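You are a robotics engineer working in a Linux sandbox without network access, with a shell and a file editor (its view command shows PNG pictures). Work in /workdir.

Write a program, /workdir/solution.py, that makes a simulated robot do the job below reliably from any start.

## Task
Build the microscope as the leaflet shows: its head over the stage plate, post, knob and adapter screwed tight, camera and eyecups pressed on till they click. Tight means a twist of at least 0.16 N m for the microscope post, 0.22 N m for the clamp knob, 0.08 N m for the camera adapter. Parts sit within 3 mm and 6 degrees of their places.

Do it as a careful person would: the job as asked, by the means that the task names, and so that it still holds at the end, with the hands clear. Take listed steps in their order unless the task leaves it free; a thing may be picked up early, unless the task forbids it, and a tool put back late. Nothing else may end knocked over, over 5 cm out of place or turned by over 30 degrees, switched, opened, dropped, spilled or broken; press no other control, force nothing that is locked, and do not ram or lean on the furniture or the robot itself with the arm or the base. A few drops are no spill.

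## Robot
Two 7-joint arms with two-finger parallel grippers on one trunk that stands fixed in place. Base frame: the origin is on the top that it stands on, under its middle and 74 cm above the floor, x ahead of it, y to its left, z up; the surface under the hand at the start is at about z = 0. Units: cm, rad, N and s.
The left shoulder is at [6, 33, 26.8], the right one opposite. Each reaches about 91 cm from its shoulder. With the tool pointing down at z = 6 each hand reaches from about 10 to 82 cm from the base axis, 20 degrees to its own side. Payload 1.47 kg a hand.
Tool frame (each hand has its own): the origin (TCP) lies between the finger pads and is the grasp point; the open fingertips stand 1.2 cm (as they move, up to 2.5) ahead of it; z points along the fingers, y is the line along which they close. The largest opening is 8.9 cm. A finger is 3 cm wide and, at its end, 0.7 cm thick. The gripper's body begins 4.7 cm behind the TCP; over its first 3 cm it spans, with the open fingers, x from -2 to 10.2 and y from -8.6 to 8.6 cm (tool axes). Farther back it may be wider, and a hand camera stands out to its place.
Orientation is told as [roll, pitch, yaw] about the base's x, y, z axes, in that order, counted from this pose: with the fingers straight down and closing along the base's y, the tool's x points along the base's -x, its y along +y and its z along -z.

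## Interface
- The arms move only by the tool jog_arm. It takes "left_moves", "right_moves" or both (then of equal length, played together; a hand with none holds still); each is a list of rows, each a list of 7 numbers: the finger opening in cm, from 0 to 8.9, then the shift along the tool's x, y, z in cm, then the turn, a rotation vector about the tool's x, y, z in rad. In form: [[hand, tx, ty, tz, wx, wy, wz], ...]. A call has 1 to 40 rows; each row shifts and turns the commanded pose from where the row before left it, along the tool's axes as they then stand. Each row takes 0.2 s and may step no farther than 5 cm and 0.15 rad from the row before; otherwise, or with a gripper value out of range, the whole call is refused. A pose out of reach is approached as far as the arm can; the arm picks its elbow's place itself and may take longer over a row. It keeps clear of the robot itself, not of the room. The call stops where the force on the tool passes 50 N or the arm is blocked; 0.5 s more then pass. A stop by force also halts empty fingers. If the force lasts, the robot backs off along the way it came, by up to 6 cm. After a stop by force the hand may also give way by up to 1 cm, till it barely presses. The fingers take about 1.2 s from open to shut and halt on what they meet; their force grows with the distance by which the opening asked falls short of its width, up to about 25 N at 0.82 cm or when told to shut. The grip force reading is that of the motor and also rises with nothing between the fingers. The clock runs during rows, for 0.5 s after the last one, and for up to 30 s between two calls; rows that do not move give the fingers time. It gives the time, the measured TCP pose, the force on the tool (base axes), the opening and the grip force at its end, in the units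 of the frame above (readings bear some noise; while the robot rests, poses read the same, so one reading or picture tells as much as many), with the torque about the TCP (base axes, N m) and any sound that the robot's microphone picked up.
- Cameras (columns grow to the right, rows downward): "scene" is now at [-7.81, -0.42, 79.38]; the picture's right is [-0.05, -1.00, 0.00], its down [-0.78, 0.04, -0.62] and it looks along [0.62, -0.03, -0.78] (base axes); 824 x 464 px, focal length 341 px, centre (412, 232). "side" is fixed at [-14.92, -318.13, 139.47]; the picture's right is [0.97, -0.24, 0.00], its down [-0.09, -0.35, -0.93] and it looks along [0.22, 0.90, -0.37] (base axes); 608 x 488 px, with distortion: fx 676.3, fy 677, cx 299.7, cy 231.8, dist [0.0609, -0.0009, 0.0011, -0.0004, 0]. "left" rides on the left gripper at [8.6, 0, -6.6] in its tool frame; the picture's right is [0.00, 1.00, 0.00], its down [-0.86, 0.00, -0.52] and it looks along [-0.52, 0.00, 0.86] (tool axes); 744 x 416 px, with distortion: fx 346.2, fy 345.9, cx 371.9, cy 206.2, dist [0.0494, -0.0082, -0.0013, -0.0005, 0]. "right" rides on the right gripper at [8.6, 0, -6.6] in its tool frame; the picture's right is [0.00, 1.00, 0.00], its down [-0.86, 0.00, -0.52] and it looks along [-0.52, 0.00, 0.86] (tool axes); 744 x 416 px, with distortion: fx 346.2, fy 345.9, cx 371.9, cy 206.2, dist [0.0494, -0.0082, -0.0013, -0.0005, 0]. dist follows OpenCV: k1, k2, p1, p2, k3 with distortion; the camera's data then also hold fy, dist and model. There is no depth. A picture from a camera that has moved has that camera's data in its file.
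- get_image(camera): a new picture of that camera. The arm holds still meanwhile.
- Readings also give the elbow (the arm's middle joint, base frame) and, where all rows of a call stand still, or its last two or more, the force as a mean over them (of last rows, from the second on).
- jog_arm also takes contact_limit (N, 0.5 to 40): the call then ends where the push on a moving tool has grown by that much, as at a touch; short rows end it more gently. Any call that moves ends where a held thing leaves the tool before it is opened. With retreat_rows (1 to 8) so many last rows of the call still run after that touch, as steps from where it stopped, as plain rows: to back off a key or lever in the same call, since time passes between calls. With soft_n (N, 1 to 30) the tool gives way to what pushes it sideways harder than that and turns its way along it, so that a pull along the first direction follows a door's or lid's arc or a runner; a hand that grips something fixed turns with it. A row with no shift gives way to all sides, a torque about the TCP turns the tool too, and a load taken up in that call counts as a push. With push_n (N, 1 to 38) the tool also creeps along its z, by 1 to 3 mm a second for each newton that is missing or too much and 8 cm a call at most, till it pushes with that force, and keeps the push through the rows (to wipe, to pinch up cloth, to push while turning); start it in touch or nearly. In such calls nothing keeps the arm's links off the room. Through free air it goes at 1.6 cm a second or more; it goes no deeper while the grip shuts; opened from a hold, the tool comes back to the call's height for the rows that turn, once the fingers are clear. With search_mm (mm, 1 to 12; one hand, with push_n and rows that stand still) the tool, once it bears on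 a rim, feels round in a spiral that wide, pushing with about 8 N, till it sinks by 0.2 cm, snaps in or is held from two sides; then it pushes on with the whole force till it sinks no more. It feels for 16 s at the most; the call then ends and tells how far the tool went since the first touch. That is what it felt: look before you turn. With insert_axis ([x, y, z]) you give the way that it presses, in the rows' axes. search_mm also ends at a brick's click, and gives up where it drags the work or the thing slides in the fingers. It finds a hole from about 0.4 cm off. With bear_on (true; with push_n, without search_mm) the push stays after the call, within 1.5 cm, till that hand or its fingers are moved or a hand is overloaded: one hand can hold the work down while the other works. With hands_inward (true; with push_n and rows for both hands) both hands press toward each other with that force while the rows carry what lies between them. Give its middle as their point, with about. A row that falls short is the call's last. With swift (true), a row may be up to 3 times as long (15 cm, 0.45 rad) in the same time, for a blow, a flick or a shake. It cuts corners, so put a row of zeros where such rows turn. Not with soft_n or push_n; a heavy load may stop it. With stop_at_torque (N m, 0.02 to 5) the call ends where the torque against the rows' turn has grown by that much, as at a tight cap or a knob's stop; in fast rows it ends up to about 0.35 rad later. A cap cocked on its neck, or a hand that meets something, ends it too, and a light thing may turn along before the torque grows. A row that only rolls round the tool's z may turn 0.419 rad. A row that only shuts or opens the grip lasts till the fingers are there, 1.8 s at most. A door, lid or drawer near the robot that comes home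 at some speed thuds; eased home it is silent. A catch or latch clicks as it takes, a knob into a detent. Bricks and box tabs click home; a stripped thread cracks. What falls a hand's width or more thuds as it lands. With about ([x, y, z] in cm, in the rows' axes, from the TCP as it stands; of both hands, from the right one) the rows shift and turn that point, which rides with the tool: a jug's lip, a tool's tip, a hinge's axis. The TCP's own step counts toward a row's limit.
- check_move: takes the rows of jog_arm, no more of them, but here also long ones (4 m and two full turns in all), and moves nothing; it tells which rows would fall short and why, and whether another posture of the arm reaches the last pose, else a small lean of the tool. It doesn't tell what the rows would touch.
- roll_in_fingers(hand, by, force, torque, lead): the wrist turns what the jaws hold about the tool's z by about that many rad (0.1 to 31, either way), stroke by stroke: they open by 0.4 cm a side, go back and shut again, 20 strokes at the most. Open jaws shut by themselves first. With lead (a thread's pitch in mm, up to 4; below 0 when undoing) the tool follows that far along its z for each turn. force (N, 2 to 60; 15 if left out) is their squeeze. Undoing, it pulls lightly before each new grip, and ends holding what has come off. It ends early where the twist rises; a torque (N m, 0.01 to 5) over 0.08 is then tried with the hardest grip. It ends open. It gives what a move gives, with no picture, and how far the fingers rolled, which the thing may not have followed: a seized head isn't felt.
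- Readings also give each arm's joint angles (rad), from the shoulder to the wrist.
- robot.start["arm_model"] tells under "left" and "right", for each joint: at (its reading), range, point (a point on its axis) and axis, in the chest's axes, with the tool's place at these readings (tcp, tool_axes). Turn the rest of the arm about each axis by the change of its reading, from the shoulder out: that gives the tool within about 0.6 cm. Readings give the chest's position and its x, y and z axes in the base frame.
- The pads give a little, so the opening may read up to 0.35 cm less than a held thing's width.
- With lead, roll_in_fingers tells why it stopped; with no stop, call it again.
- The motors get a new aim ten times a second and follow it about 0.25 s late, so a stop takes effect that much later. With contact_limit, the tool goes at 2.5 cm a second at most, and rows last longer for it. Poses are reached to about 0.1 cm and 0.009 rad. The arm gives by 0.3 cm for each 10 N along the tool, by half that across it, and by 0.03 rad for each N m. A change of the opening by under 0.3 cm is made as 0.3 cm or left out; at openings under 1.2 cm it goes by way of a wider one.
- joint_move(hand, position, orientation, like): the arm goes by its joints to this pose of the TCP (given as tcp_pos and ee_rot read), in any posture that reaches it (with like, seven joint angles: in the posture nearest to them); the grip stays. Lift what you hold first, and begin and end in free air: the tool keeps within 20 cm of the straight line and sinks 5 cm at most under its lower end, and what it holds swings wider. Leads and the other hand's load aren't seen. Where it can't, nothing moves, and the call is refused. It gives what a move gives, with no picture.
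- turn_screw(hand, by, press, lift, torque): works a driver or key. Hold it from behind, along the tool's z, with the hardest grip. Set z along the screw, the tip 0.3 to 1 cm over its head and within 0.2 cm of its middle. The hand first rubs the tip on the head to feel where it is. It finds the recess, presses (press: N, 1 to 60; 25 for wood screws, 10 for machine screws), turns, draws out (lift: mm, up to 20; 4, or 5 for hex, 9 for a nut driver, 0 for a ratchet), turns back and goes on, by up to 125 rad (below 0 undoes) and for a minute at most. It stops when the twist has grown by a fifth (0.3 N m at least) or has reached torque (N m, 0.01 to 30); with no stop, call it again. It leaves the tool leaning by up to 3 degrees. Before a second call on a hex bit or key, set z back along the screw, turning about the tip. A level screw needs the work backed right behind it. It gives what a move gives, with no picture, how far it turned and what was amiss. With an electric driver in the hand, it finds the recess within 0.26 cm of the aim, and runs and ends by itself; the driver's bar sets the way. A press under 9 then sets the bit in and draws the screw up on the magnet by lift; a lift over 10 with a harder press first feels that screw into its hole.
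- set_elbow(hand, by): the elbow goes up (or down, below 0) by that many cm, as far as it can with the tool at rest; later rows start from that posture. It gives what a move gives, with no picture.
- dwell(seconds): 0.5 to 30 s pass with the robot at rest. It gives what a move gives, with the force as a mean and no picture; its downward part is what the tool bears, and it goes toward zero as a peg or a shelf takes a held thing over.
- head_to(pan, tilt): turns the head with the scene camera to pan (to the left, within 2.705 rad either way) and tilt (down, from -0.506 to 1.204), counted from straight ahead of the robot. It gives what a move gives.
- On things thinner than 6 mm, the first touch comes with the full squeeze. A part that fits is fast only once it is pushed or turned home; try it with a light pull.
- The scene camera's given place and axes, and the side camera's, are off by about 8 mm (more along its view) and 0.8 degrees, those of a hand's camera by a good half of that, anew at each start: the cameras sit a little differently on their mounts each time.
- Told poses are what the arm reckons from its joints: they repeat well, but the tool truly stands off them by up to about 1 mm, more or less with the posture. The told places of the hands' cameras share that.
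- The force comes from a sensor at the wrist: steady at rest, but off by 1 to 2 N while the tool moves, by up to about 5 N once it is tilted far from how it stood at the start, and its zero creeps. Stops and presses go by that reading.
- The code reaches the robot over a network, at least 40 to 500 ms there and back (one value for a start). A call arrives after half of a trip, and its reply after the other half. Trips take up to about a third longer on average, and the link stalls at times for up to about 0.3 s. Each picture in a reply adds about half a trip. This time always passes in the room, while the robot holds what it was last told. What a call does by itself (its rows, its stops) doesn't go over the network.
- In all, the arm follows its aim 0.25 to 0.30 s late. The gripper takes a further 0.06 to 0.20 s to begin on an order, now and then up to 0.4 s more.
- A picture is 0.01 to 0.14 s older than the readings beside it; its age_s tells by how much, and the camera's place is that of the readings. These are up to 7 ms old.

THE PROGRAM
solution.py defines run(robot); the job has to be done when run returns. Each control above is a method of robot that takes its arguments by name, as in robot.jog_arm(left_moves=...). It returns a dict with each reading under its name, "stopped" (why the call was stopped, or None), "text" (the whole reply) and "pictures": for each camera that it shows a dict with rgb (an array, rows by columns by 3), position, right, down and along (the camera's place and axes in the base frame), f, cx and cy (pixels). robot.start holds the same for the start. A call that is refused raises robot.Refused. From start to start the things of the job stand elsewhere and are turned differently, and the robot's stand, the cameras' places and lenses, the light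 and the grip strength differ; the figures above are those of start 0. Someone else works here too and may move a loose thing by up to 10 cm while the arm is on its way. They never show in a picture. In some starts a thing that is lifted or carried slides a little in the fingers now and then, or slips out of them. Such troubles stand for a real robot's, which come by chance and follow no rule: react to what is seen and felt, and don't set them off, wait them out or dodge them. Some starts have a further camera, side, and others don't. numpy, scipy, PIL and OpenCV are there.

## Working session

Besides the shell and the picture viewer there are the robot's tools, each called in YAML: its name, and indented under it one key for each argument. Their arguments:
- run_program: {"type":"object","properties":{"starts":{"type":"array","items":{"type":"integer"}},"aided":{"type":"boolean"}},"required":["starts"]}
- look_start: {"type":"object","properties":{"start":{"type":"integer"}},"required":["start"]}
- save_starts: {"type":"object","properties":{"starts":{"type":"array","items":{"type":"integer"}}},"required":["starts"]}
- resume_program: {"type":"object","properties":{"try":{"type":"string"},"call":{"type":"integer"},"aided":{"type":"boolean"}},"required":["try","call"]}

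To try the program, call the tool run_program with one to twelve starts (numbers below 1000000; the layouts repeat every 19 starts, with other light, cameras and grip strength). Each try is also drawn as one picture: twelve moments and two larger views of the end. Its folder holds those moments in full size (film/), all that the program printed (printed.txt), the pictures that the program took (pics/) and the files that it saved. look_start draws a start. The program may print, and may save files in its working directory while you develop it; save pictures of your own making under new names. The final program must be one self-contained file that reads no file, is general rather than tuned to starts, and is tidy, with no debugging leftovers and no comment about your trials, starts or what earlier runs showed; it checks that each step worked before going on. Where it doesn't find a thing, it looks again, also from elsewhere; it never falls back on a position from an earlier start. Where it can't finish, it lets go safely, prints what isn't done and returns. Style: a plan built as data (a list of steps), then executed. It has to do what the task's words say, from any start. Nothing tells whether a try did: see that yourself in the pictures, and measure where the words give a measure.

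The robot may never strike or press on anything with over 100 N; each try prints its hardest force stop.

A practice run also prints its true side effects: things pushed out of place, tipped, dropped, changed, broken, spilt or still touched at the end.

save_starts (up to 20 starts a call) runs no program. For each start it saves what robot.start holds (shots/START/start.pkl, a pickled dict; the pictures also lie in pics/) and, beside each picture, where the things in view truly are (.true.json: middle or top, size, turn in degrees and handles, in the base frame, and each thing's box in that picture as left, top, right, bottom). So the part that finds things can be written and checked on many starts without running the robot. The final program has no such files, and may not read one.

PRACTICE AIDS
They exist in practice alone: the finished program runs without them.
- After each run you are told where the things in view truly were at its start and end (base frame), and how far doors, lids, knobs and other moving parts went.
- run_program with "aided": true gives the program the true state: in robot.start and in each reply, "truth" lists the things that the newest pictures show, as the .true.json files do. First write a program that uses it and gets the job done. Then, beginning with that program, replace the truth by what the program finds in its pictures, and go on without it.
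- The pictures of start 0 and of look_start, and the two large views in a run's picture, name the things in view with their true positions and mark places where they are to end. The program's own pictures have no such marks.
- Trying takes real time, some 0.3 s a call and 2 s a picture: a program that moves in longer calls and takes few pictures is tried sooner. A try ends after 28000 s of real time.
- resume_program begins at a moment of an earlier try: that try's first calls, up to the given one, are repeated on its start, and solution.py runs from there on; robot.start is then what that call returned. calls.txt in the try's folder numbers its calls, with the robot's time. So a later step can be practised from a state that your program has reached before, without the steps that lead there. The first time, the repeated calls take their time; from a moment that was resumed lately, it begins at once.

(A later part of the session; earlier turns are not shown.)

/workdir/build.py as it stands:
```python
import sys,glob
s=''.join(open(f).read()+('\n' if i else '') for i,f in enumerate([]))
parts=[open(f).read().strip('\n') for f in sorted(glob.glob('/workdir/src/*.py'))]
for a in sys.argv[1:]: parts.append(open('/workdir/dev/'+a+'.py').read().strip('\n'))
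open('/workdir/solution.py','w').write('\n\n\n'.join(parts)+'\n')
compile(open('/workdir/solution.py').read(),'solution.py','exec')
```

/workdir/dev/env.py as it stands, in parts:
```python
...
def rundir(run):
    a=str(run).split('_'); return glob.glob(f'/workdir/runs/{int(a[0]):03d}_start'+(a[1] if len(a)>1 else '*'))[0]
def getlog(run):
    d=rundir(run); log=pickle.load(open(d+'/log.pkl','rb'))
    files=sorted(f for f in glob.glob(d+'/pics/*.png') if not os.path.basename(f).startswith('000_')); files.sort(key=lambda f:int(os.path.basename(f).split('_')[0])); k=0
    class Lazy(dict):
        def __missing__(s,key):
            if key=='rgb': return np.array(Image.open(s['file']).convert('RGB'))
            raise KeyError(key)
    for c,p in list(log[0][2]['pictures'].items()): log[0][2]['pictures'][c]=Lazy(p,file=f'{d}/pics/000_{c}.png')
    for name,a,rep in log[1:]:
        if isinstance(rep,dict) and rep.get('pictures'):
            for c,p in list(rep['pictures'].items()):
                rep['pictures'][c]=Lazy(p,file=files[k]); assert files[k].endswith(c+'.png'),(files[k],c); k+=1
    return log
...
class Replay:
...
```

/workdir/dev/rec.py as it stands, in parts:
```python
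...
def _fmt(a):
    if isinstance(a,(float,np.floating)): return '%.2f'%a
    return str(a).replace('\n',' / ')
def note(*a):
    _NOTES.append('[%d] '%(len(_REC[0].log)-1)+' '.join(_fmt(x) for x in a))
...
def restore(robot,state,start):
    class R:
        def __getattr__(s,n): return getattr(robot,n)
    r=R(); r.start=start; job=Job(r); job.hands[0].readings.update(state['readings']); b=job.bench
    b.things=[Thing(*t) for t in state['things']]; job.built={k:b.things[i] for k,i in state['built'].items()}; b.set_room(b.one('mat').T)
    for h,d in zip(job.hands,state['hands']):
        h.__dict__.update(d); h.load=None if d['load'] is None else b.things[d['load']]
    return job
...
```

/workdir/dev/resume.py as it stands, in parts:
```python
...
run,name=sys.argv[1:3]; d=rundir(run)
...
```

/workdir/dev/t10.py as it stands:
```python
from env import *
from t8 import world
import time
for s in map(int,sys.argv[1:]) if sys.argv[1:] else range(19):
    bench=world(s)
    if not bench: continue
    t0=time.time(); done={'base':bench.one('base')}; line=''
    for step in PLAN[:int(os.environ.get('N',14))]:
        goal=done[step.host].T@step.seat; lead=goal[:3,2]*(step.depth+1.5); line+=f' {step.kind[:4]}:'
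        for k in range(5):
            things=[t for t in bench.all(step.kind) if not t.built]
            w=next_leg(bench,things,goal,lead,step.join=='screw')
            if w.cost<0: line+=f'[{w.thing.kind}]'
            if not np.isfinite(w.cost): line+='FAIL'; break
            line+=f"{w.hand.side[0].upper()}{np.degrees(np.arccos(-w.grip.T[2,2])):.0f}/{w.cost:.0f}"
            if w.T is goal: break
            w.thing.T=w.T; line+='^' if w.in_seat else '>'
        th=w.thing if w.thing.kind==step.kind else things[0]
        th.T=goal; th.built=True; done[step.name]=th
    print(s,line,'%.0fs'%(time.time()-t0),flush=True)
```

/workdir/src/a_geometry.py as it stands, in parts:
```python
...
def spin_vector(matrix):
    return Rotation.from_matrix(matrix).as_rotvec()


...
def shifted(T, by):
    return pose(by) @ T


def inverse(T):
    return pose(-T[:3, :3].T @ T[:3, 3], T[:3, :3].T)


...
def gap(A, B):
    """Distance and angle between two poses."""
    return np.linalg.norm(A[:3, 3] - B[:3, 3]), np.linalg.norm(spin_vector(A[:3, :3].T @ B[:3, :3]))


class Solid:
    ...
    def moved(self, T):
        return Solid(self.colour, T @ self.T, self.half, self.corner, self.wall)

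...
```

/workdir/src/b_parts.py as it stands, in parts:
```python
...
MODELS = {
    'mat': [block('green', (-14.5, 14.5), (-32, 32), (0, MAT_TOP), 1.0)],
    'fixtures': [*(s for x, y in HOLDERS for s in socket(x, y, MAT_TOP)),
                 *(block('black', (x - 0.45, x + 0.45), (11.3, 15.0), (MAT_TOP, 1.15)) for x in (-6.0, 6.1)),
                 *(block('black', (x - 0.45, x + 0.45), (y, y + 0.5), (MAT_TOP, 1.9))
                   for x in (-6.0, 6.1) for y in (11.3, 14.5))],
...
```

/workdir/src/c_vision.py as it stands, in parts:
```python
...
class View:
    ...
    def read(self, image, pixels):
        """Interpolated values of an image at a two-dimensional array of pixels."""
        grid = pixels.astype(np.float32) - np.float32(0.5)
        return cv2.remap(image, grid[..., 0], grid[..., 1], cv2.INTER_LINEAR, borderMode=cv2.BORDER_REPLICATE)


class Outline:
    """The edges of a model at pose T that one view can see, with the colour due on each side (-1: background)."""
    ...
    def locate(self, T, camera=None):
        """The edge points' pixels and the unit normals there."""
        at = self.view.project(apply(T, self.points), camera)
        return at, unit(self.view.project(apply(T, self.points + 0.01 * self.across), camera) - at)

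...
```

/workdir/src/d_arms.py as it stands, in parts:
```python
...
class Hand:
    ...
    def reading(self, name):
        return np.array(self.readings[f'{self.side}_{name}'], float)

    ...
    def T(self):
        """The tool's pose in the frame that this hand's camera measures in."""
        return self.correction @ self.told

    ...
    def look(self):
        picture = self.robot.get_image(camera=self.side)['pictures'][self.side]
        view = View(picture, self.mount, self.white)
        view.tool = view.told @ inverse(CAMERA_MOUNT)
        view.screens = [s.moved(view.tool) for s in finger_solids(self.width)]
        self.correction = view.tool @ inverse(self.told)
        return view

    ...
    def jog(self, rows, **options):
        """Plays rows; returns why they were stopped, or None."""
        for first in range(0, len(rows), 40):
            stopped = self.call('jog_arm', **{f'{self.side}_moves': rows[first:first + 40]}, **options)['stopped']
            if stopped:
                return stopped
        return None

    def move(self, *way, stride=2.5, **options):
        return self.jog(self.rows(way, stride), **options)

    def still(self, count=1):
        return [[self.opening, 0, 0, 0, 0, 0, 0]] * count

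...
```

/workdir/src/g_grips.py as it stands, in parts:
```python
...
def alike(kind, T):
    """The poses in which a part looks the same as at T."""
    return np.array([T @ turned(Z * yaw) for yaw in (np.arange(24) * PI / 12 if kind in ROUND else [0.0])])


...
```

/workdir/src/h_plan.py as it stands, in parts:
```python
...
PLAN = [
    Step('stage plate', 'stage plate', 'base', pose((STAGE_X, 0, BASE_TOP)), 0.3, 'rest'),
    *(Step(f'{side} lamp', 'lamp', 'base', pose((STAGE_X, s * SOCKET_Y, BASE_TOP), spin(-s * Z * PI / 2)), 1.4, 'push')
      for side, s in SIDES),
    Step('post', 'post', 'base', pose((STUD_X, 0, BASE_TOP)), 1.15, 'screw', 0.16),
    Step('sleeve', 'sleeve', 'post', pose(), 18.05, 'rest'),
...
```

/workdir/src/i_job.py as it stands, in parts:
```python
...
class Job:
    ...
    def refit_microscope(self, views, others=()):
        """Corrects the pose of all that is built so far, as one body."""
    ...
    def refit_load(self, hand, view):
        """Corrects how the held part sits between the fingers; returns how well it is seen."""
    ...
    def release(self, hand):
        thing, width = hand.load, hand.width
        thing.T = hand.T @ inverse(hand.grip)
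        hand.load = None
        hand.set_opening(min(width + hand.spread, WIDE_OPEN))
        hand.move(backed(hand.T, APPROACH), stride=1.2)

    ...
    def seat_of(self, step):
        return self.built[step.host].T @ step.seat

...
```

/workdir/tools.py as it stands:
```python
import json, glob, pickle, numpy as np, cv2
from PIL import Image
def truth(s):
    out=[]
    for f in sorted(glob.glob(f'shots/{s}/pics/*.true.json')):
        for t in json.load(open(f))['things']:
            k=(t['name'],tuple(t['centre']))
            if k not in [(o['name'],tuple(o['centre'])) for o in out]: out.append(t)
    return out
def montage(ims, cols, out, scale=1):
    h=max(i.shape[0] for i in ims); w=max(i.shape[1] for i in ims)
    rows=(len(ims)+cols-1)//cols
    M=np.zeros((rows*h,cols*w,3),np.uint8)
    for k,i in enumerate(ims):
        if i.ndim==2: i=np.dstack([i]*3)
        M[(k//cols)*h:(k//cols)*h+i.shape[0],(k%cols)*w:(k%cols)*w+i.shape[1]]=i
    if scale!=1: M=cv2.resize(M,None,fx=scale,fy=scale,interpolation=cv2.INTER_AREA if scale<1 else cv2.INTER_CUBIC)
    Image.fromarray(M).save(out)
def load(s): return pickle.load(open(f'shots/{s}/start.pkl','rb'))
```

View /workdir/runs/010_start23/film.png

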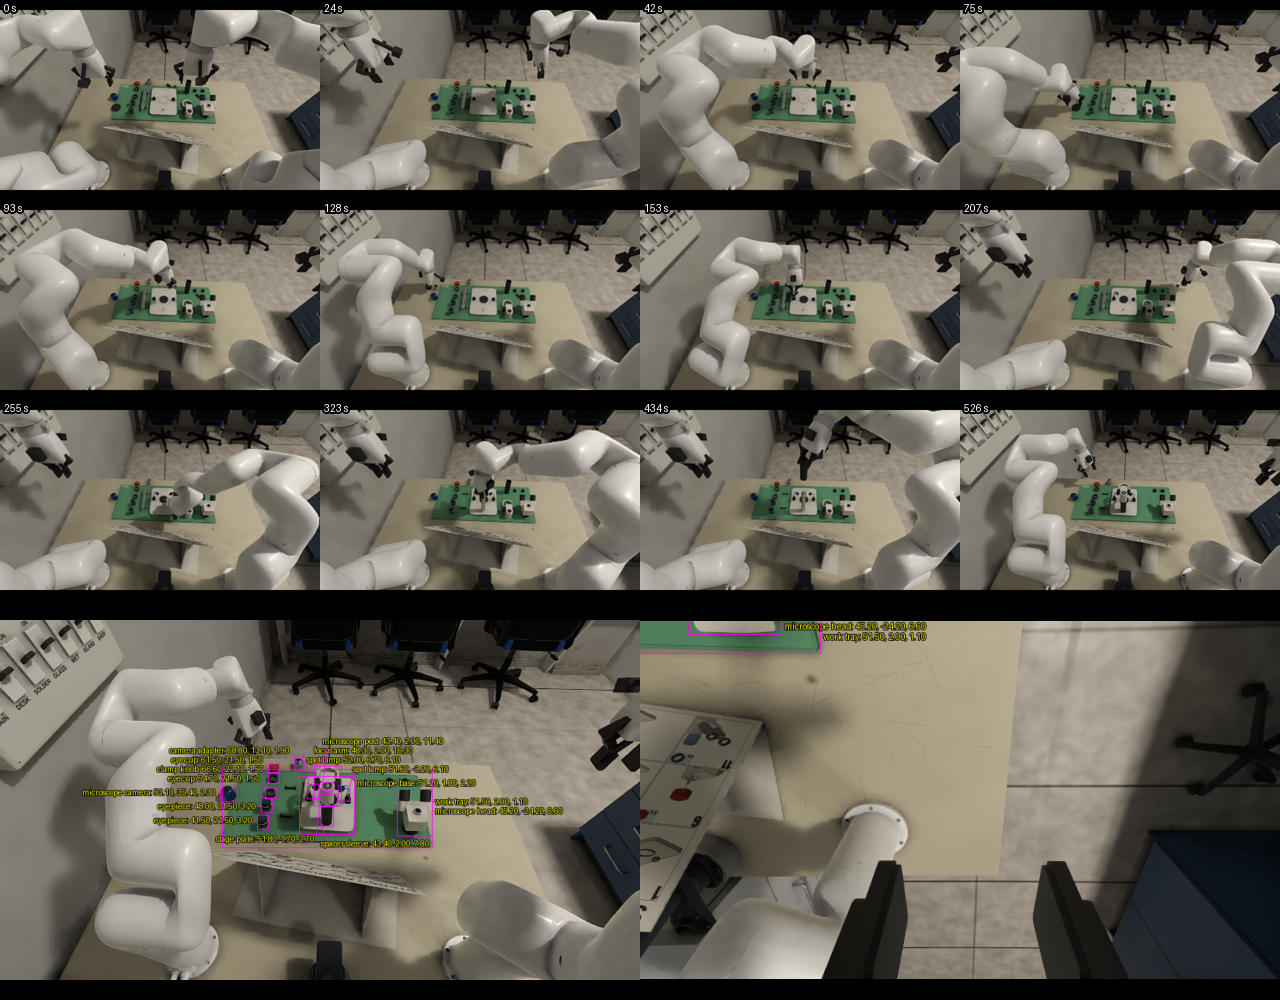

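```bash
cd /workdir
cat > dev/show.py <<'E'
from env import *
log=pickle.load(open(rundir(sys.argv[1])+'/log.pkl','rb'))
for a in sys.argv[2:]:
    r=a.split('-')
    for i in range(int(r[0]),int(r[-1])+1):
        n,k,rep=log[i]
        side=k.get('hand') or k.get('camera') or ('left' if 'left_moves' in k else 'right')
        kk={x:(len(v) if 'moves' in x else np.round(v,2) if isinstance(v,(list,float)) else v) for x,v in k.items() if x not in('like','hand')}
        if isinstance(rep,str): print(i,n,kk,rep); continue
        if n=='get_image': print(i,n,kk); continue
        extra=[l for l in rep['text'].split('\n') if not l.startswith(('left_','right_','chest','head pan','t:')) and 'joints allow' not in l and 'pics/' not in l]
        print(i,n,kk,'t',rep['t'],'|',*[np.array(rep[side+'_'+x]) for x in('tcp_pos','ee_rot','wrist_force','wrist_torque','grip_width')],rep.get(side+'_mean force',''),'|',' / '.join(extra)[:400])
E
python3 dev/show.py 10 84-88 124-126 162-166 184-188 208-212; cat runs/010_start23/printed.txt | head -5; python3 - <<'E'
import pickle
log=pickle.load(open('/workdir/runs/010_start23/log.pkl','rb'))
print(log[164][2]['text']); print([k for k in log[164][2]])
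E
```

```text
84 jog_arm {'left_moves': 2} t 151.5 | [54.06  8.41  8.24] [ 0.   -0.5   3.14] [ 0.4  0.2 -0.4] [-0.06  0.03  0.01] 1.21  | 
85 jog_arm {'left_moves': 12, 'contact_limit': 4} t 153.4 | [54.17  8.42  7.56] [ 0.   -0.5   3.14] [ 2.8 -0.2 -1.6] [-0.02 -0.05 -0.03] 1.21  | stopped in row 7 (left hand): the force on the tool changed by as much as was asked; the commanded pose now lies on the row's line, as far along as the tool got
86 jog_arm {'left_moves': 3, 'push_n': 10, 'search_mm': 4, 'insert_axis': array([ 0.48, -0.  ,  0.88])} t 171.5 | [54.36  8.53  6.24] [ 0.01 -0.51 -3.09] [-3.6  3.2  9.3] [ 0.03  0.34 -0.11] 1.21 [1.25, -0.17, 6.95] | the left tool went since the first touch: [0.15, 0.1, -0.15]
87 jog_arm {'left_moves': 1} t 173.1 | [54.36  8.52  6.24] [ 0.01 -0.51 -3.09] [ 0.9  0.  -0.4] [-0.05  0.13 -0.01] 2.6 [0.68, 0.14, -0.06] | 
88 jog_arm {'left_moves': 6} t 175.0 | [57.73  8.77 11.97] [ 0.01 -0.5  -3.08] [ 0.7  0.2 -0.7] [-0.07  0.13  0.01] 2.6  | 
124 jog_arm {'right_moves': 12, 'contact_limit': 4} t 237.9 | [49.82 -4.43  6.18] [ 0.01 -0.8  -0.02] [ 0.7 -0.1  0.8] [ 0.    0.03 -0.03] 1.21  | stopped in row 12 (right hand): the force on the tool changed by as much as was asked; the commanded pose now lies on the row's line, as far along as the tool got
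125 jog_arm {'right_moves': 3, 'push_n': 10, 'search_mm': 4, 'insert_axis': array([ 0.71, -0.  ,  0.7 ])} t 255.1 | [49.82 -4.51  6.06] [ 0.02 -0.81  0.03] [1.3 1.3 8.3] [ 0.05 -0.25  0.01] 1.21 [0.02, 0.12, 7.73] | the right tool went since the first touch: [0.0, -0.1, -0.1]
126 jog_arm {'right_moves': 1} t 256.8 | [49.82 -4.51  6.06] [ 0.02 -0.81  0.03] [ 0.8 -0.2  0.2] [ 0.01  0.08 -0.02] 2.6 [0.78, -0.09, 0.46] | 
162 jog_arm {'right_moves': 2} t 320.2 | [43.7   1.89 20.18] [ 0.   -0.   -2.36] [ 0.6 -0.3 -2. ] [ 0.06  0.08 -0.01] 2.48  | 
163 jog_arm {'right_moves': 11, 'contact_limit': 4} t 322.7 | [43.67  1.93 18.86] [-0.01 -0.01 -2.37] [-0.3 -0.6 -0.6] [-0.06  0.05  0.01] 2.48  | stopped in row 9 (right hand): the force on the tool changed by as much as was asked; the commanded pose now lies on the row's line, as far along as the tool got
164 roll_in_fingers {'by': 31, 'force': 25, 'torque': np.float64(0.22), 'lead': np.float64(1.5)} t 390.4 | [43.7   2.01 18.39] [0.01 0.   1.11] [ 0.4 -0.1 -0.2] [0.03 0.04 0.  ] 3.81 [0.37, -0.14, -0.17] | fingers rolled: 18.5 / strokes: 7
165 roll_in_fingers {'by': 31, 'force': 25, 'torque': np.float64(0.22), 'lead': np.float64(1.5)} t 411.8 | [43.71  1.99 18.51] [-0.   -0.01 -2.18] [ 0.2  0.  -0.1] [ 0.03 -0.01 -0.01] 3.81 [0.17, -0.03, 0.04] | fingers rolled: 0.017 / strokes: 2 / stopped: the twist at the wrist rose to the torque asked for
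166 jog_arm {'right_moves': 1} t 412.9 | [43.71  1.99 18.51] [-0.   -0.01 -2.18] [0.3 0.  0. ] [ 0.02  0.   -0.01] 5.21 [0.2, -0.06, -0.02] | 
184 jog_arm {'right_moves': 3} t 436.2 | [44.07  1.63 30.18] [ 0.01 -0.65  2.35] [ 0.3 -0.1 -0.6] [0.03 0.01 0.02] 3.35  | 
185 jog_arm {'right_moves': 40, 'contact_limit': 4} t 442.6 | [44.1   1.55 19.54] [-0.   -0.65  2.35] [ 1.9 -1.9 -1.2] [-0.02 -0.01  0.02] 3.35  | stopped in row 29 (right hand): the force on the tool changed by as much as was asked; the commanded pose now lies on the row's line, as far along as the tool got
186 jog_arm {'right_moves': 3, 'push_n': 10, 'search_mm': 4, 'insert_axis': array([0.61, 0.01, 0.79])} t 467.3 | [44.17  1.49 11.88] [-0.01 -0.66  2.36] [ 0.1 -1.   6.4] [0.09 0.05 0.  ] 3.35 [1.19, -1.35, 3.93] | the right tool went since the first touch: [0.07, -0.07, -0.03]
187 jog_arm {'right_moves': 1} t 468.9 | [44.16  1.48 11.88] [-0.01 -0.66  2.36] [ 0.2 -0.1  0. ] [0.04 0.   0.  ] 4.77 [0.25, -0.15, 0.12] | 
188 jog_arm {'right_moves': 6} t 470.8 | [47.15 -1.73 17.14] [ 0.   -0.66  2.36] [ 0.3 -0.1 -0.3] [0.05 0.02 0.01] 4.77  | 
208 jog_arm {'left_moves': 2} t 500.1 | [45.23  1.93 25.75] [0.   0.01 1.58] [ 0.1 -0.5 -4.5] [0.07 0.07 0.01] 6.79  | 
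209 jog_arm {'left_moves': 20, 'contact_limit': 4} t 504.7 | [45.2   1.96 18.74] [0.   0.01 1.58] [-0.1 -0.2 -4.5] [ 0.05  0.13 -0.01] 6.79  | stopped in row 20 (left hand): the force on the tool changed by as much as was asked; the commanded pose now lies on the row's line, as far along as the tool got
210 jog_arm {'left_moves': 3, 'push_n': 10, 'search_mm': 4, 'insert_axis': array([0., 0., 1.])} t 515.4 | [44.9   1.97 18.22] [ 0.01 -0.01  1.58] [ 0.1 -0.7 -1.2] [0.07 0.08 0.  ] 6.79 [0.03, -0.67, 3.4] | the left tool went since the first touch: [-0.28, 0.04, -0.02] / stopped in row 3 (left hand): it sank and bears again, or is held from two sides; the commanded pose is now the measured one
211 jog_arm {'left_moves': 1} t 516.6 | [44.89  1.97 18.22] [ 0.01 -0.01  1.58] [ 0.5 -0.6 -0.7] [0.11 0.07 0.  ] 8.15 [0.37, -0.63, -0.84] | 
212 jog_arm {'left_moves': 6} t 518.5 | [44.95  1.93 25.25] [ 0.   -0.    1.58] [ 0.5 -0.5 -0.6] [0.08 0.06 0.  ] 8.15  | 
.T, grip.T, grip.width, LIFT * Z)
              ~~~~~~~~~~~~~~^^^^^^^^^^^^^^^^^^^^^^^^^^^^^^^^^^^^^^^^^^^^^^^^^^^^
  File "solution.py", line 1481, in come_near
    raise Trouble(f'the {hand.side} hand finds no way with the {thing.kind}')
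<run_path>.Trouble: the left hand finds no way with the knob
t: 390.4
left_tcp_pos: [32.98, 40.0, 42.04]
left_ee_rot: [0.004, 0.0, 3.14]
left_wrist_force: [0.4, -0.4, -0.4]
left_mean force: [0.33, -0.14, -0.46]
left_wrist_torque: [0.06, 0.04, 0.0]
left_grip_width: 2.6
left_gripper_force: 0.1
left_joint angles: [-0.237, -0.607, -0.012, 2.025, -0.003, 1.724, -0.25]
left_elbow: [-6.1, 30.06, 53.91]
right_tcp_pos: [43.7, 2.01, 18.39]
right_ee_rot: [0.005, 0.002, 1.115]
right_wrist_force: [0.4, -0.1, -0.2]
right_mean force: [0.37, -0.14, -0.17]
right_wrist_torque: [0.03, 0.04, 0.0]
right_grip_width: 3.81
right_gripper_force: 0.1
right_joint angles: [0.688, 0.192, 0.063, 1.934, -0.009, 1.019, 2.78]
right_elbow: [14.1, -25.88, 54.6]
chest position: [-0.0, -0.0, 26.79]
chest axes: [[1.0, 0.0, 0.0], [0.0, 1.0, 0.0], [0.0, 0.0, 1.0]]
head pan, tilt: [0.054, 0.899]
fingers rolled: 18.5
strokes: 7
['stopped', 'text', 't', 'left_tcp_pos', 'left_ee_rot', 'left_wrist_force', 'left_mean force', 'left_wrist_torque', 'left_grip_width', 'left_gripper_force', 'left_joint angles', 'left_elbow', 'right_tcp_pos', 'right_ee_rot', 'right_wrist_force', 'right_mean force', 'right_wrist_torque', 'right_grip_width', 'right_gripper_force', 'right_joint angles', 'right_elbow', 'chest position', 'chest axes', 'head pan, tilt', 'fingers rolled', 'strokes', 'pictures']
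```

```bash
cd /workdir && cat > dev/x1.py <<'E'
def go(job,name):
    step=[s for s in PLAN if name.startswith(s.name)][-1]; hand=[h for h in job.hands if h.load][0]; thing=hand.load
    now=hand.T@inverse(hand.grip)
    view=hand.look(); job.refit_load(hand,view); job.refit_microscope([view],[s.moved(view.tool@inverse(hand.grip)) for s in MODELS[thing.kind]])
    goal=min(alike(step.kind,job.seat_of(step)),key=lambda T:gap(T,now)[1]); axis=goal[:3,2]
    tool=lambda h: shifted(goal,axis*h)@hand.grip
    def rep(tag): 
        d=inverse(goal)@hand.T@inverse(hand.grip); note(tag,(hand.readings['stopped'] or '')[:90],d[:3,3],spin_vector(d[:3,:3]),hand.reading('wrist_force'),hand.readings['t'])
    hand.move(tool(step.depth+0.4),stride=0.5); rep('above')
    hand.move(tool(0.3),stride=0.5,contact_limit=5,soft_n=1.5); rep('soft')
    along=(hand.T[:3,:3].T@-axis).tolist()
    hand.jog(hand.still(3),push_n=4,insert_axis=along); rep('push4')
    hand.jog(hand.still(5),push_n=4,insert_axis=along,soft_n=1.5); rep('push4 soft')
    hand.jog(hand.still(5),push_n=8,insert_axis=along); rep('push8')
    hand.jog(hand.still(3)); rep('still')
    job.release(hand); rep('released')
E
python3 dev/resume.py 10 'sleeve hover' x1
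```

```text
010_start23 call 182 refused before 0 t 434.8
```

resume_program:
  try: "010_start23"
  call: 182

```text
start 23: the program ran to its end; ended at 454 s after 9 calls; force stops 0; side effects: none; picture: runs/011_start23/film.png
truly, at the start (base frame, cm): stage plate middle [45.2, 32.5, 1.1], turned 130.0 degrees; spot lamp middle [56.4, -23.5, 1.5], turned -53.0 degrees; spot lamp middle [65.9, -3.7, 1.5], turned -39.0 degrees; spacer sleeve middle [60.6, -13.8, 6.2], turned 102.0 degrees; focus arm middle [45.9, -13.5, 3.7], turned 90.0 degrees; microscope head middle [45.2, -24.2, 6.6], turned 90.0 degrees; eyepiece middle [41.5, 21.5, 3.2], turned 90.0 degrees; eyepiece middle [48.0, 21.5, 3.2], turned 90.0 degrees; microscope post middle [51.3, 15.2, 2.4], turned 90.0 degrees; clamp knob middle [67.1, 22.1, 1.4], turned 10.0 degrees; eyecup middle [54.7, 21.5, 1.5], turned 90.0 degrees; eyecup middle [61.5, 21.5, 1.5], turned 90.0 degrees; camera adapter middle [68.8, 13.1, 1.9], turned -106.0 degrees; microscope camera middle [53.1, 35.4, 2.3], turned -84.0 degrees; microscope leaflet middle [20.7, 3.4, 13.3], turned 82.0 degrees; microscope base middle [51.5, 2.0, 2.2], turned 90.0 degrees
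truly, at the end (base frame, cm): stage plate middle [52.1, 1.9, 2.7], turned 100.0 degrees; spot lamp middle [52.1, -3.0, 6.1], turned 90.0 degrees; spot lamp middle [52.1, 6.9, 6.1], turned -90.0 degrees; spacer sleeve middle [43.7, 1.9, 7.8], turned 147.0 degrees; focus arm middle [45.9, -13.5, 3.7], turned 90.0 degrees; microscope head middle [45.2, -24.2, 6.6], turned 90.0 degrees; eyepiece middle [41.5, 21.5, 3.2], turned 90.0 degrees; eyepiece middle [48.0, 21.5, 3.2], turned 90.0 degrees; microscope post middle [43.7, 2.0, 11.4], turned 133.0 degrees; clamp knob middle [66.7, 22.1, 1.5], turned 19.0 degrees; eyecup middle [54.7, 21.5, 1.5], turned 90.0 degrees; eyecup middle [61.5, 21.5, 1.5], turned 90.0 degrees; camera adapter middle [68.8, 13.1, 1.9], turned -106.0 degrees; microscope camera middle [53.1, 35.4, 2.3], turned -84.0 degrees; microscope base middle [51.5, 2.0, 2.2], turned 90.0 degrees; work tray middle [51.5, 2.0, 1.1], turned 90.0 degrees
cpu 1
```

```bash
cd /workdir && ls runs | tail -2; cat runs/011*/notes.txt; head -3 runs/011*/calls.txt; tail -3 runs/011*/calls.txt; ls runs/011*/pics
```

```text
010_start23
011_start23
[1] load sleeve [ 0.03  0.03 -0.19] [-0.    0.01  0.  ] 0.81
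[1] microscope [ 0.03 -0.18 -0.  ] 0.00 0.47
[2] above  [-0.02 -0.02 18.44] [-0. -0.  0.] [ 0.   0.  -0.5] 436.30
[3] soft  [-0.03  0.06  0.23] [ 0.    0.   -0.01] [ 0.7 -0.2 -0.5] 444.30
[4] push4  [-0.01  0.1   0.23] [ 0.    0.   -0.01] [-1.4 -1.6  6.5] 445.60
[5] push4 soft  [0.   0.1  0.24] [ 0.01  0.   -0.01] [1.3 0.1 2.7] 447.20
[6] push8  [0.01 0.11 0.21] [ 0.    0.   -0.01] [ 0.2 -0.6  6.3] 448.90
[7] still  [0.02 0.1  0.21] [ 0.    0.   -0.01] [ 0.7 -2.1 10.7] 450.10
[9] released  [ 4.22 -0.02  5.47] [ 0.    0.   -0.01] [ 0.3  0.  -0.1] 454.20
1 1.5 s joint_move
2 2.9 s joint_move
3 6.5 s joint_move
189 450.1 s jog_arm
190 452.2 s jog_arm
191 454.2 s jog_arm
219_right.json
219_right.png
```

```bash
cd /workdir && cat > dev/v6.py <<'E'
# in-hand overlays at hover checkpoints: nominal grip (left) and refitted (right)
from env import *
exec(open('dev/rec.py').read().split('class Recorder')[0]); note=lambda *a: print(*a)
run=sys.argv[1]; log=getlog(run); C=pickle.load(open(rundir(run)+'/check.pkl','rb')); ims=[]
start=log[0][2] if not os.path.exists(rundir(run)+'/origin.pkl') else pickle.load(open(rundir(run)+'/origin.pkl','rb'))[0]
for name in sys.argv[2:]:
    st=C[name+' hover']; r=Replay(run); r.n=st['call']; job=restore(r,st,start); hand=[h for h in job.hands if h.load][0]
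    v=hand.look(); g0=hand.grip
    job.refit_load(hand,v)
    im=cv2.resize((255*(v.raw/255.)**0.6).astype(np.uint8)[:,170:574],None,fx=2,fy=2,interpolation=cv2.INTER_CUBIC)
    for g,c in((g0,(255,0,0)),(hand.grip,(0,255,255))):
        T=v.tool@inverse(g)
        for p in Outline(v,MODELS[hand.load.kind],T).locate(T)[0]: cv2.circle(im,tuple((((p-(170,0))*2-0.5)*16).astype(int)),12,c,-1,cv2.LINE_AA,4)
    ims.append(im)
montage(ims,2,'pics/m1.png')
E
python3 dev/v6.py 10 sleeve 'focus arm'
```

```text
Traceback (most recent call last):
  File "/workdir/dev/v6.py", line 9, in <module>
    job.refit_load(hand,v)
    ~~~~~~~~~~~~~~^^^^^^^^
  File "src/i_job.py", line 111, in refit_load
    note('load', thing.kind, change[:3, 3], spin_vector(change[:3, :3]), strength)
    ^^^^
NameError: name 'note' is not defined. Did you mean: 'None'?
```

View /workdir/pics/m1.png

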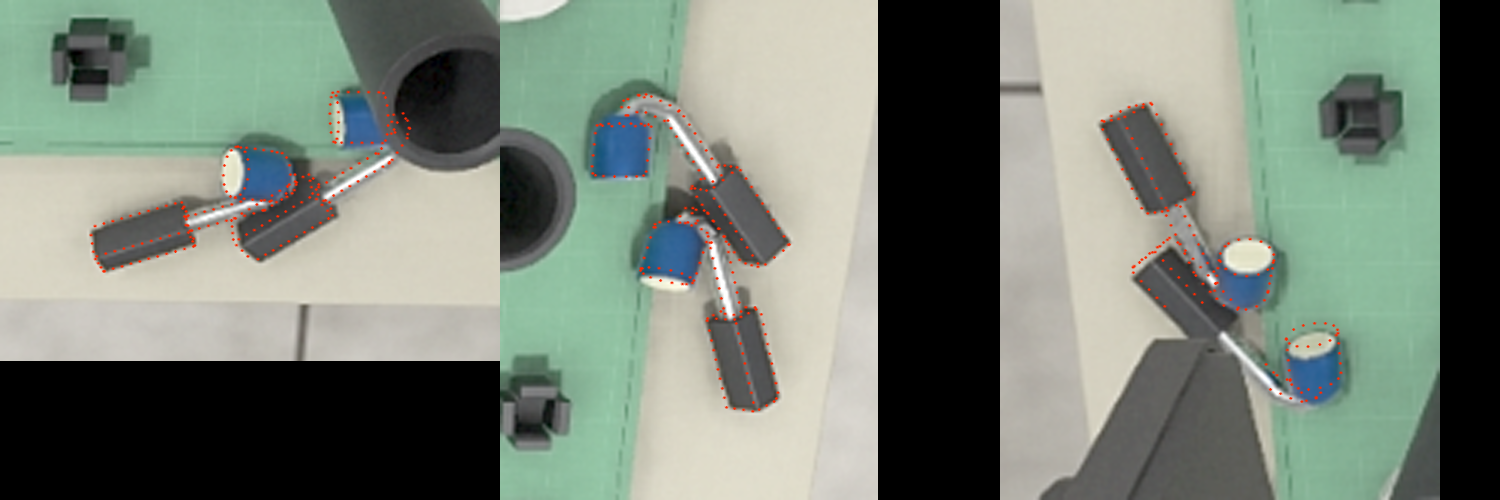

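```bash
cd /workdir && python3 - <<'E'
p='dev/env.py'; s=open(p).read()
s+='''
exec(open('dev/rec.py').read().split('class Recorder')[0])
def note(*a): print(*[_fmt(x) for x in a])
def checkpoint(job,name): pass
def job_at(run,name):
    log=getlog(run); st=pickle.load(open(rundir(run)+'/check.pkl','rb'))[name]
    start=log[0][2] if not os.path.exists(rundir(run)+'/origin.pkl') else pickle.load(open(rundir(run)+'/origin.pkl','rb'))[0]
    r=Replay(run); r.n=st['call']; return restore(r,st,start)
'''
s=s.replace("    for c,p in list(log[0][2]['pictures'].items()):","    for c,p in list((log[0][2].get('pictures') or {}).items()):")
open(p,'w').write(s)
p='dev/v6.py'; s=open(p).read()
s=s.replace("exec(open('dev/rec.py').read().split('class Recorder')[0]); note=lambda *a: print(*a)\n","")
open(p,'w').write(s)
E
python3 dev/v6.py 10 sleeve 'focus arm'
```

```text
load sleeve [ 0.03  0.03 -0.19] [-0.    0.01  0.  ] 0.81
load focus arm [-0.12  0.09  0.14] [-0.    0.    0.01] 0.37
```

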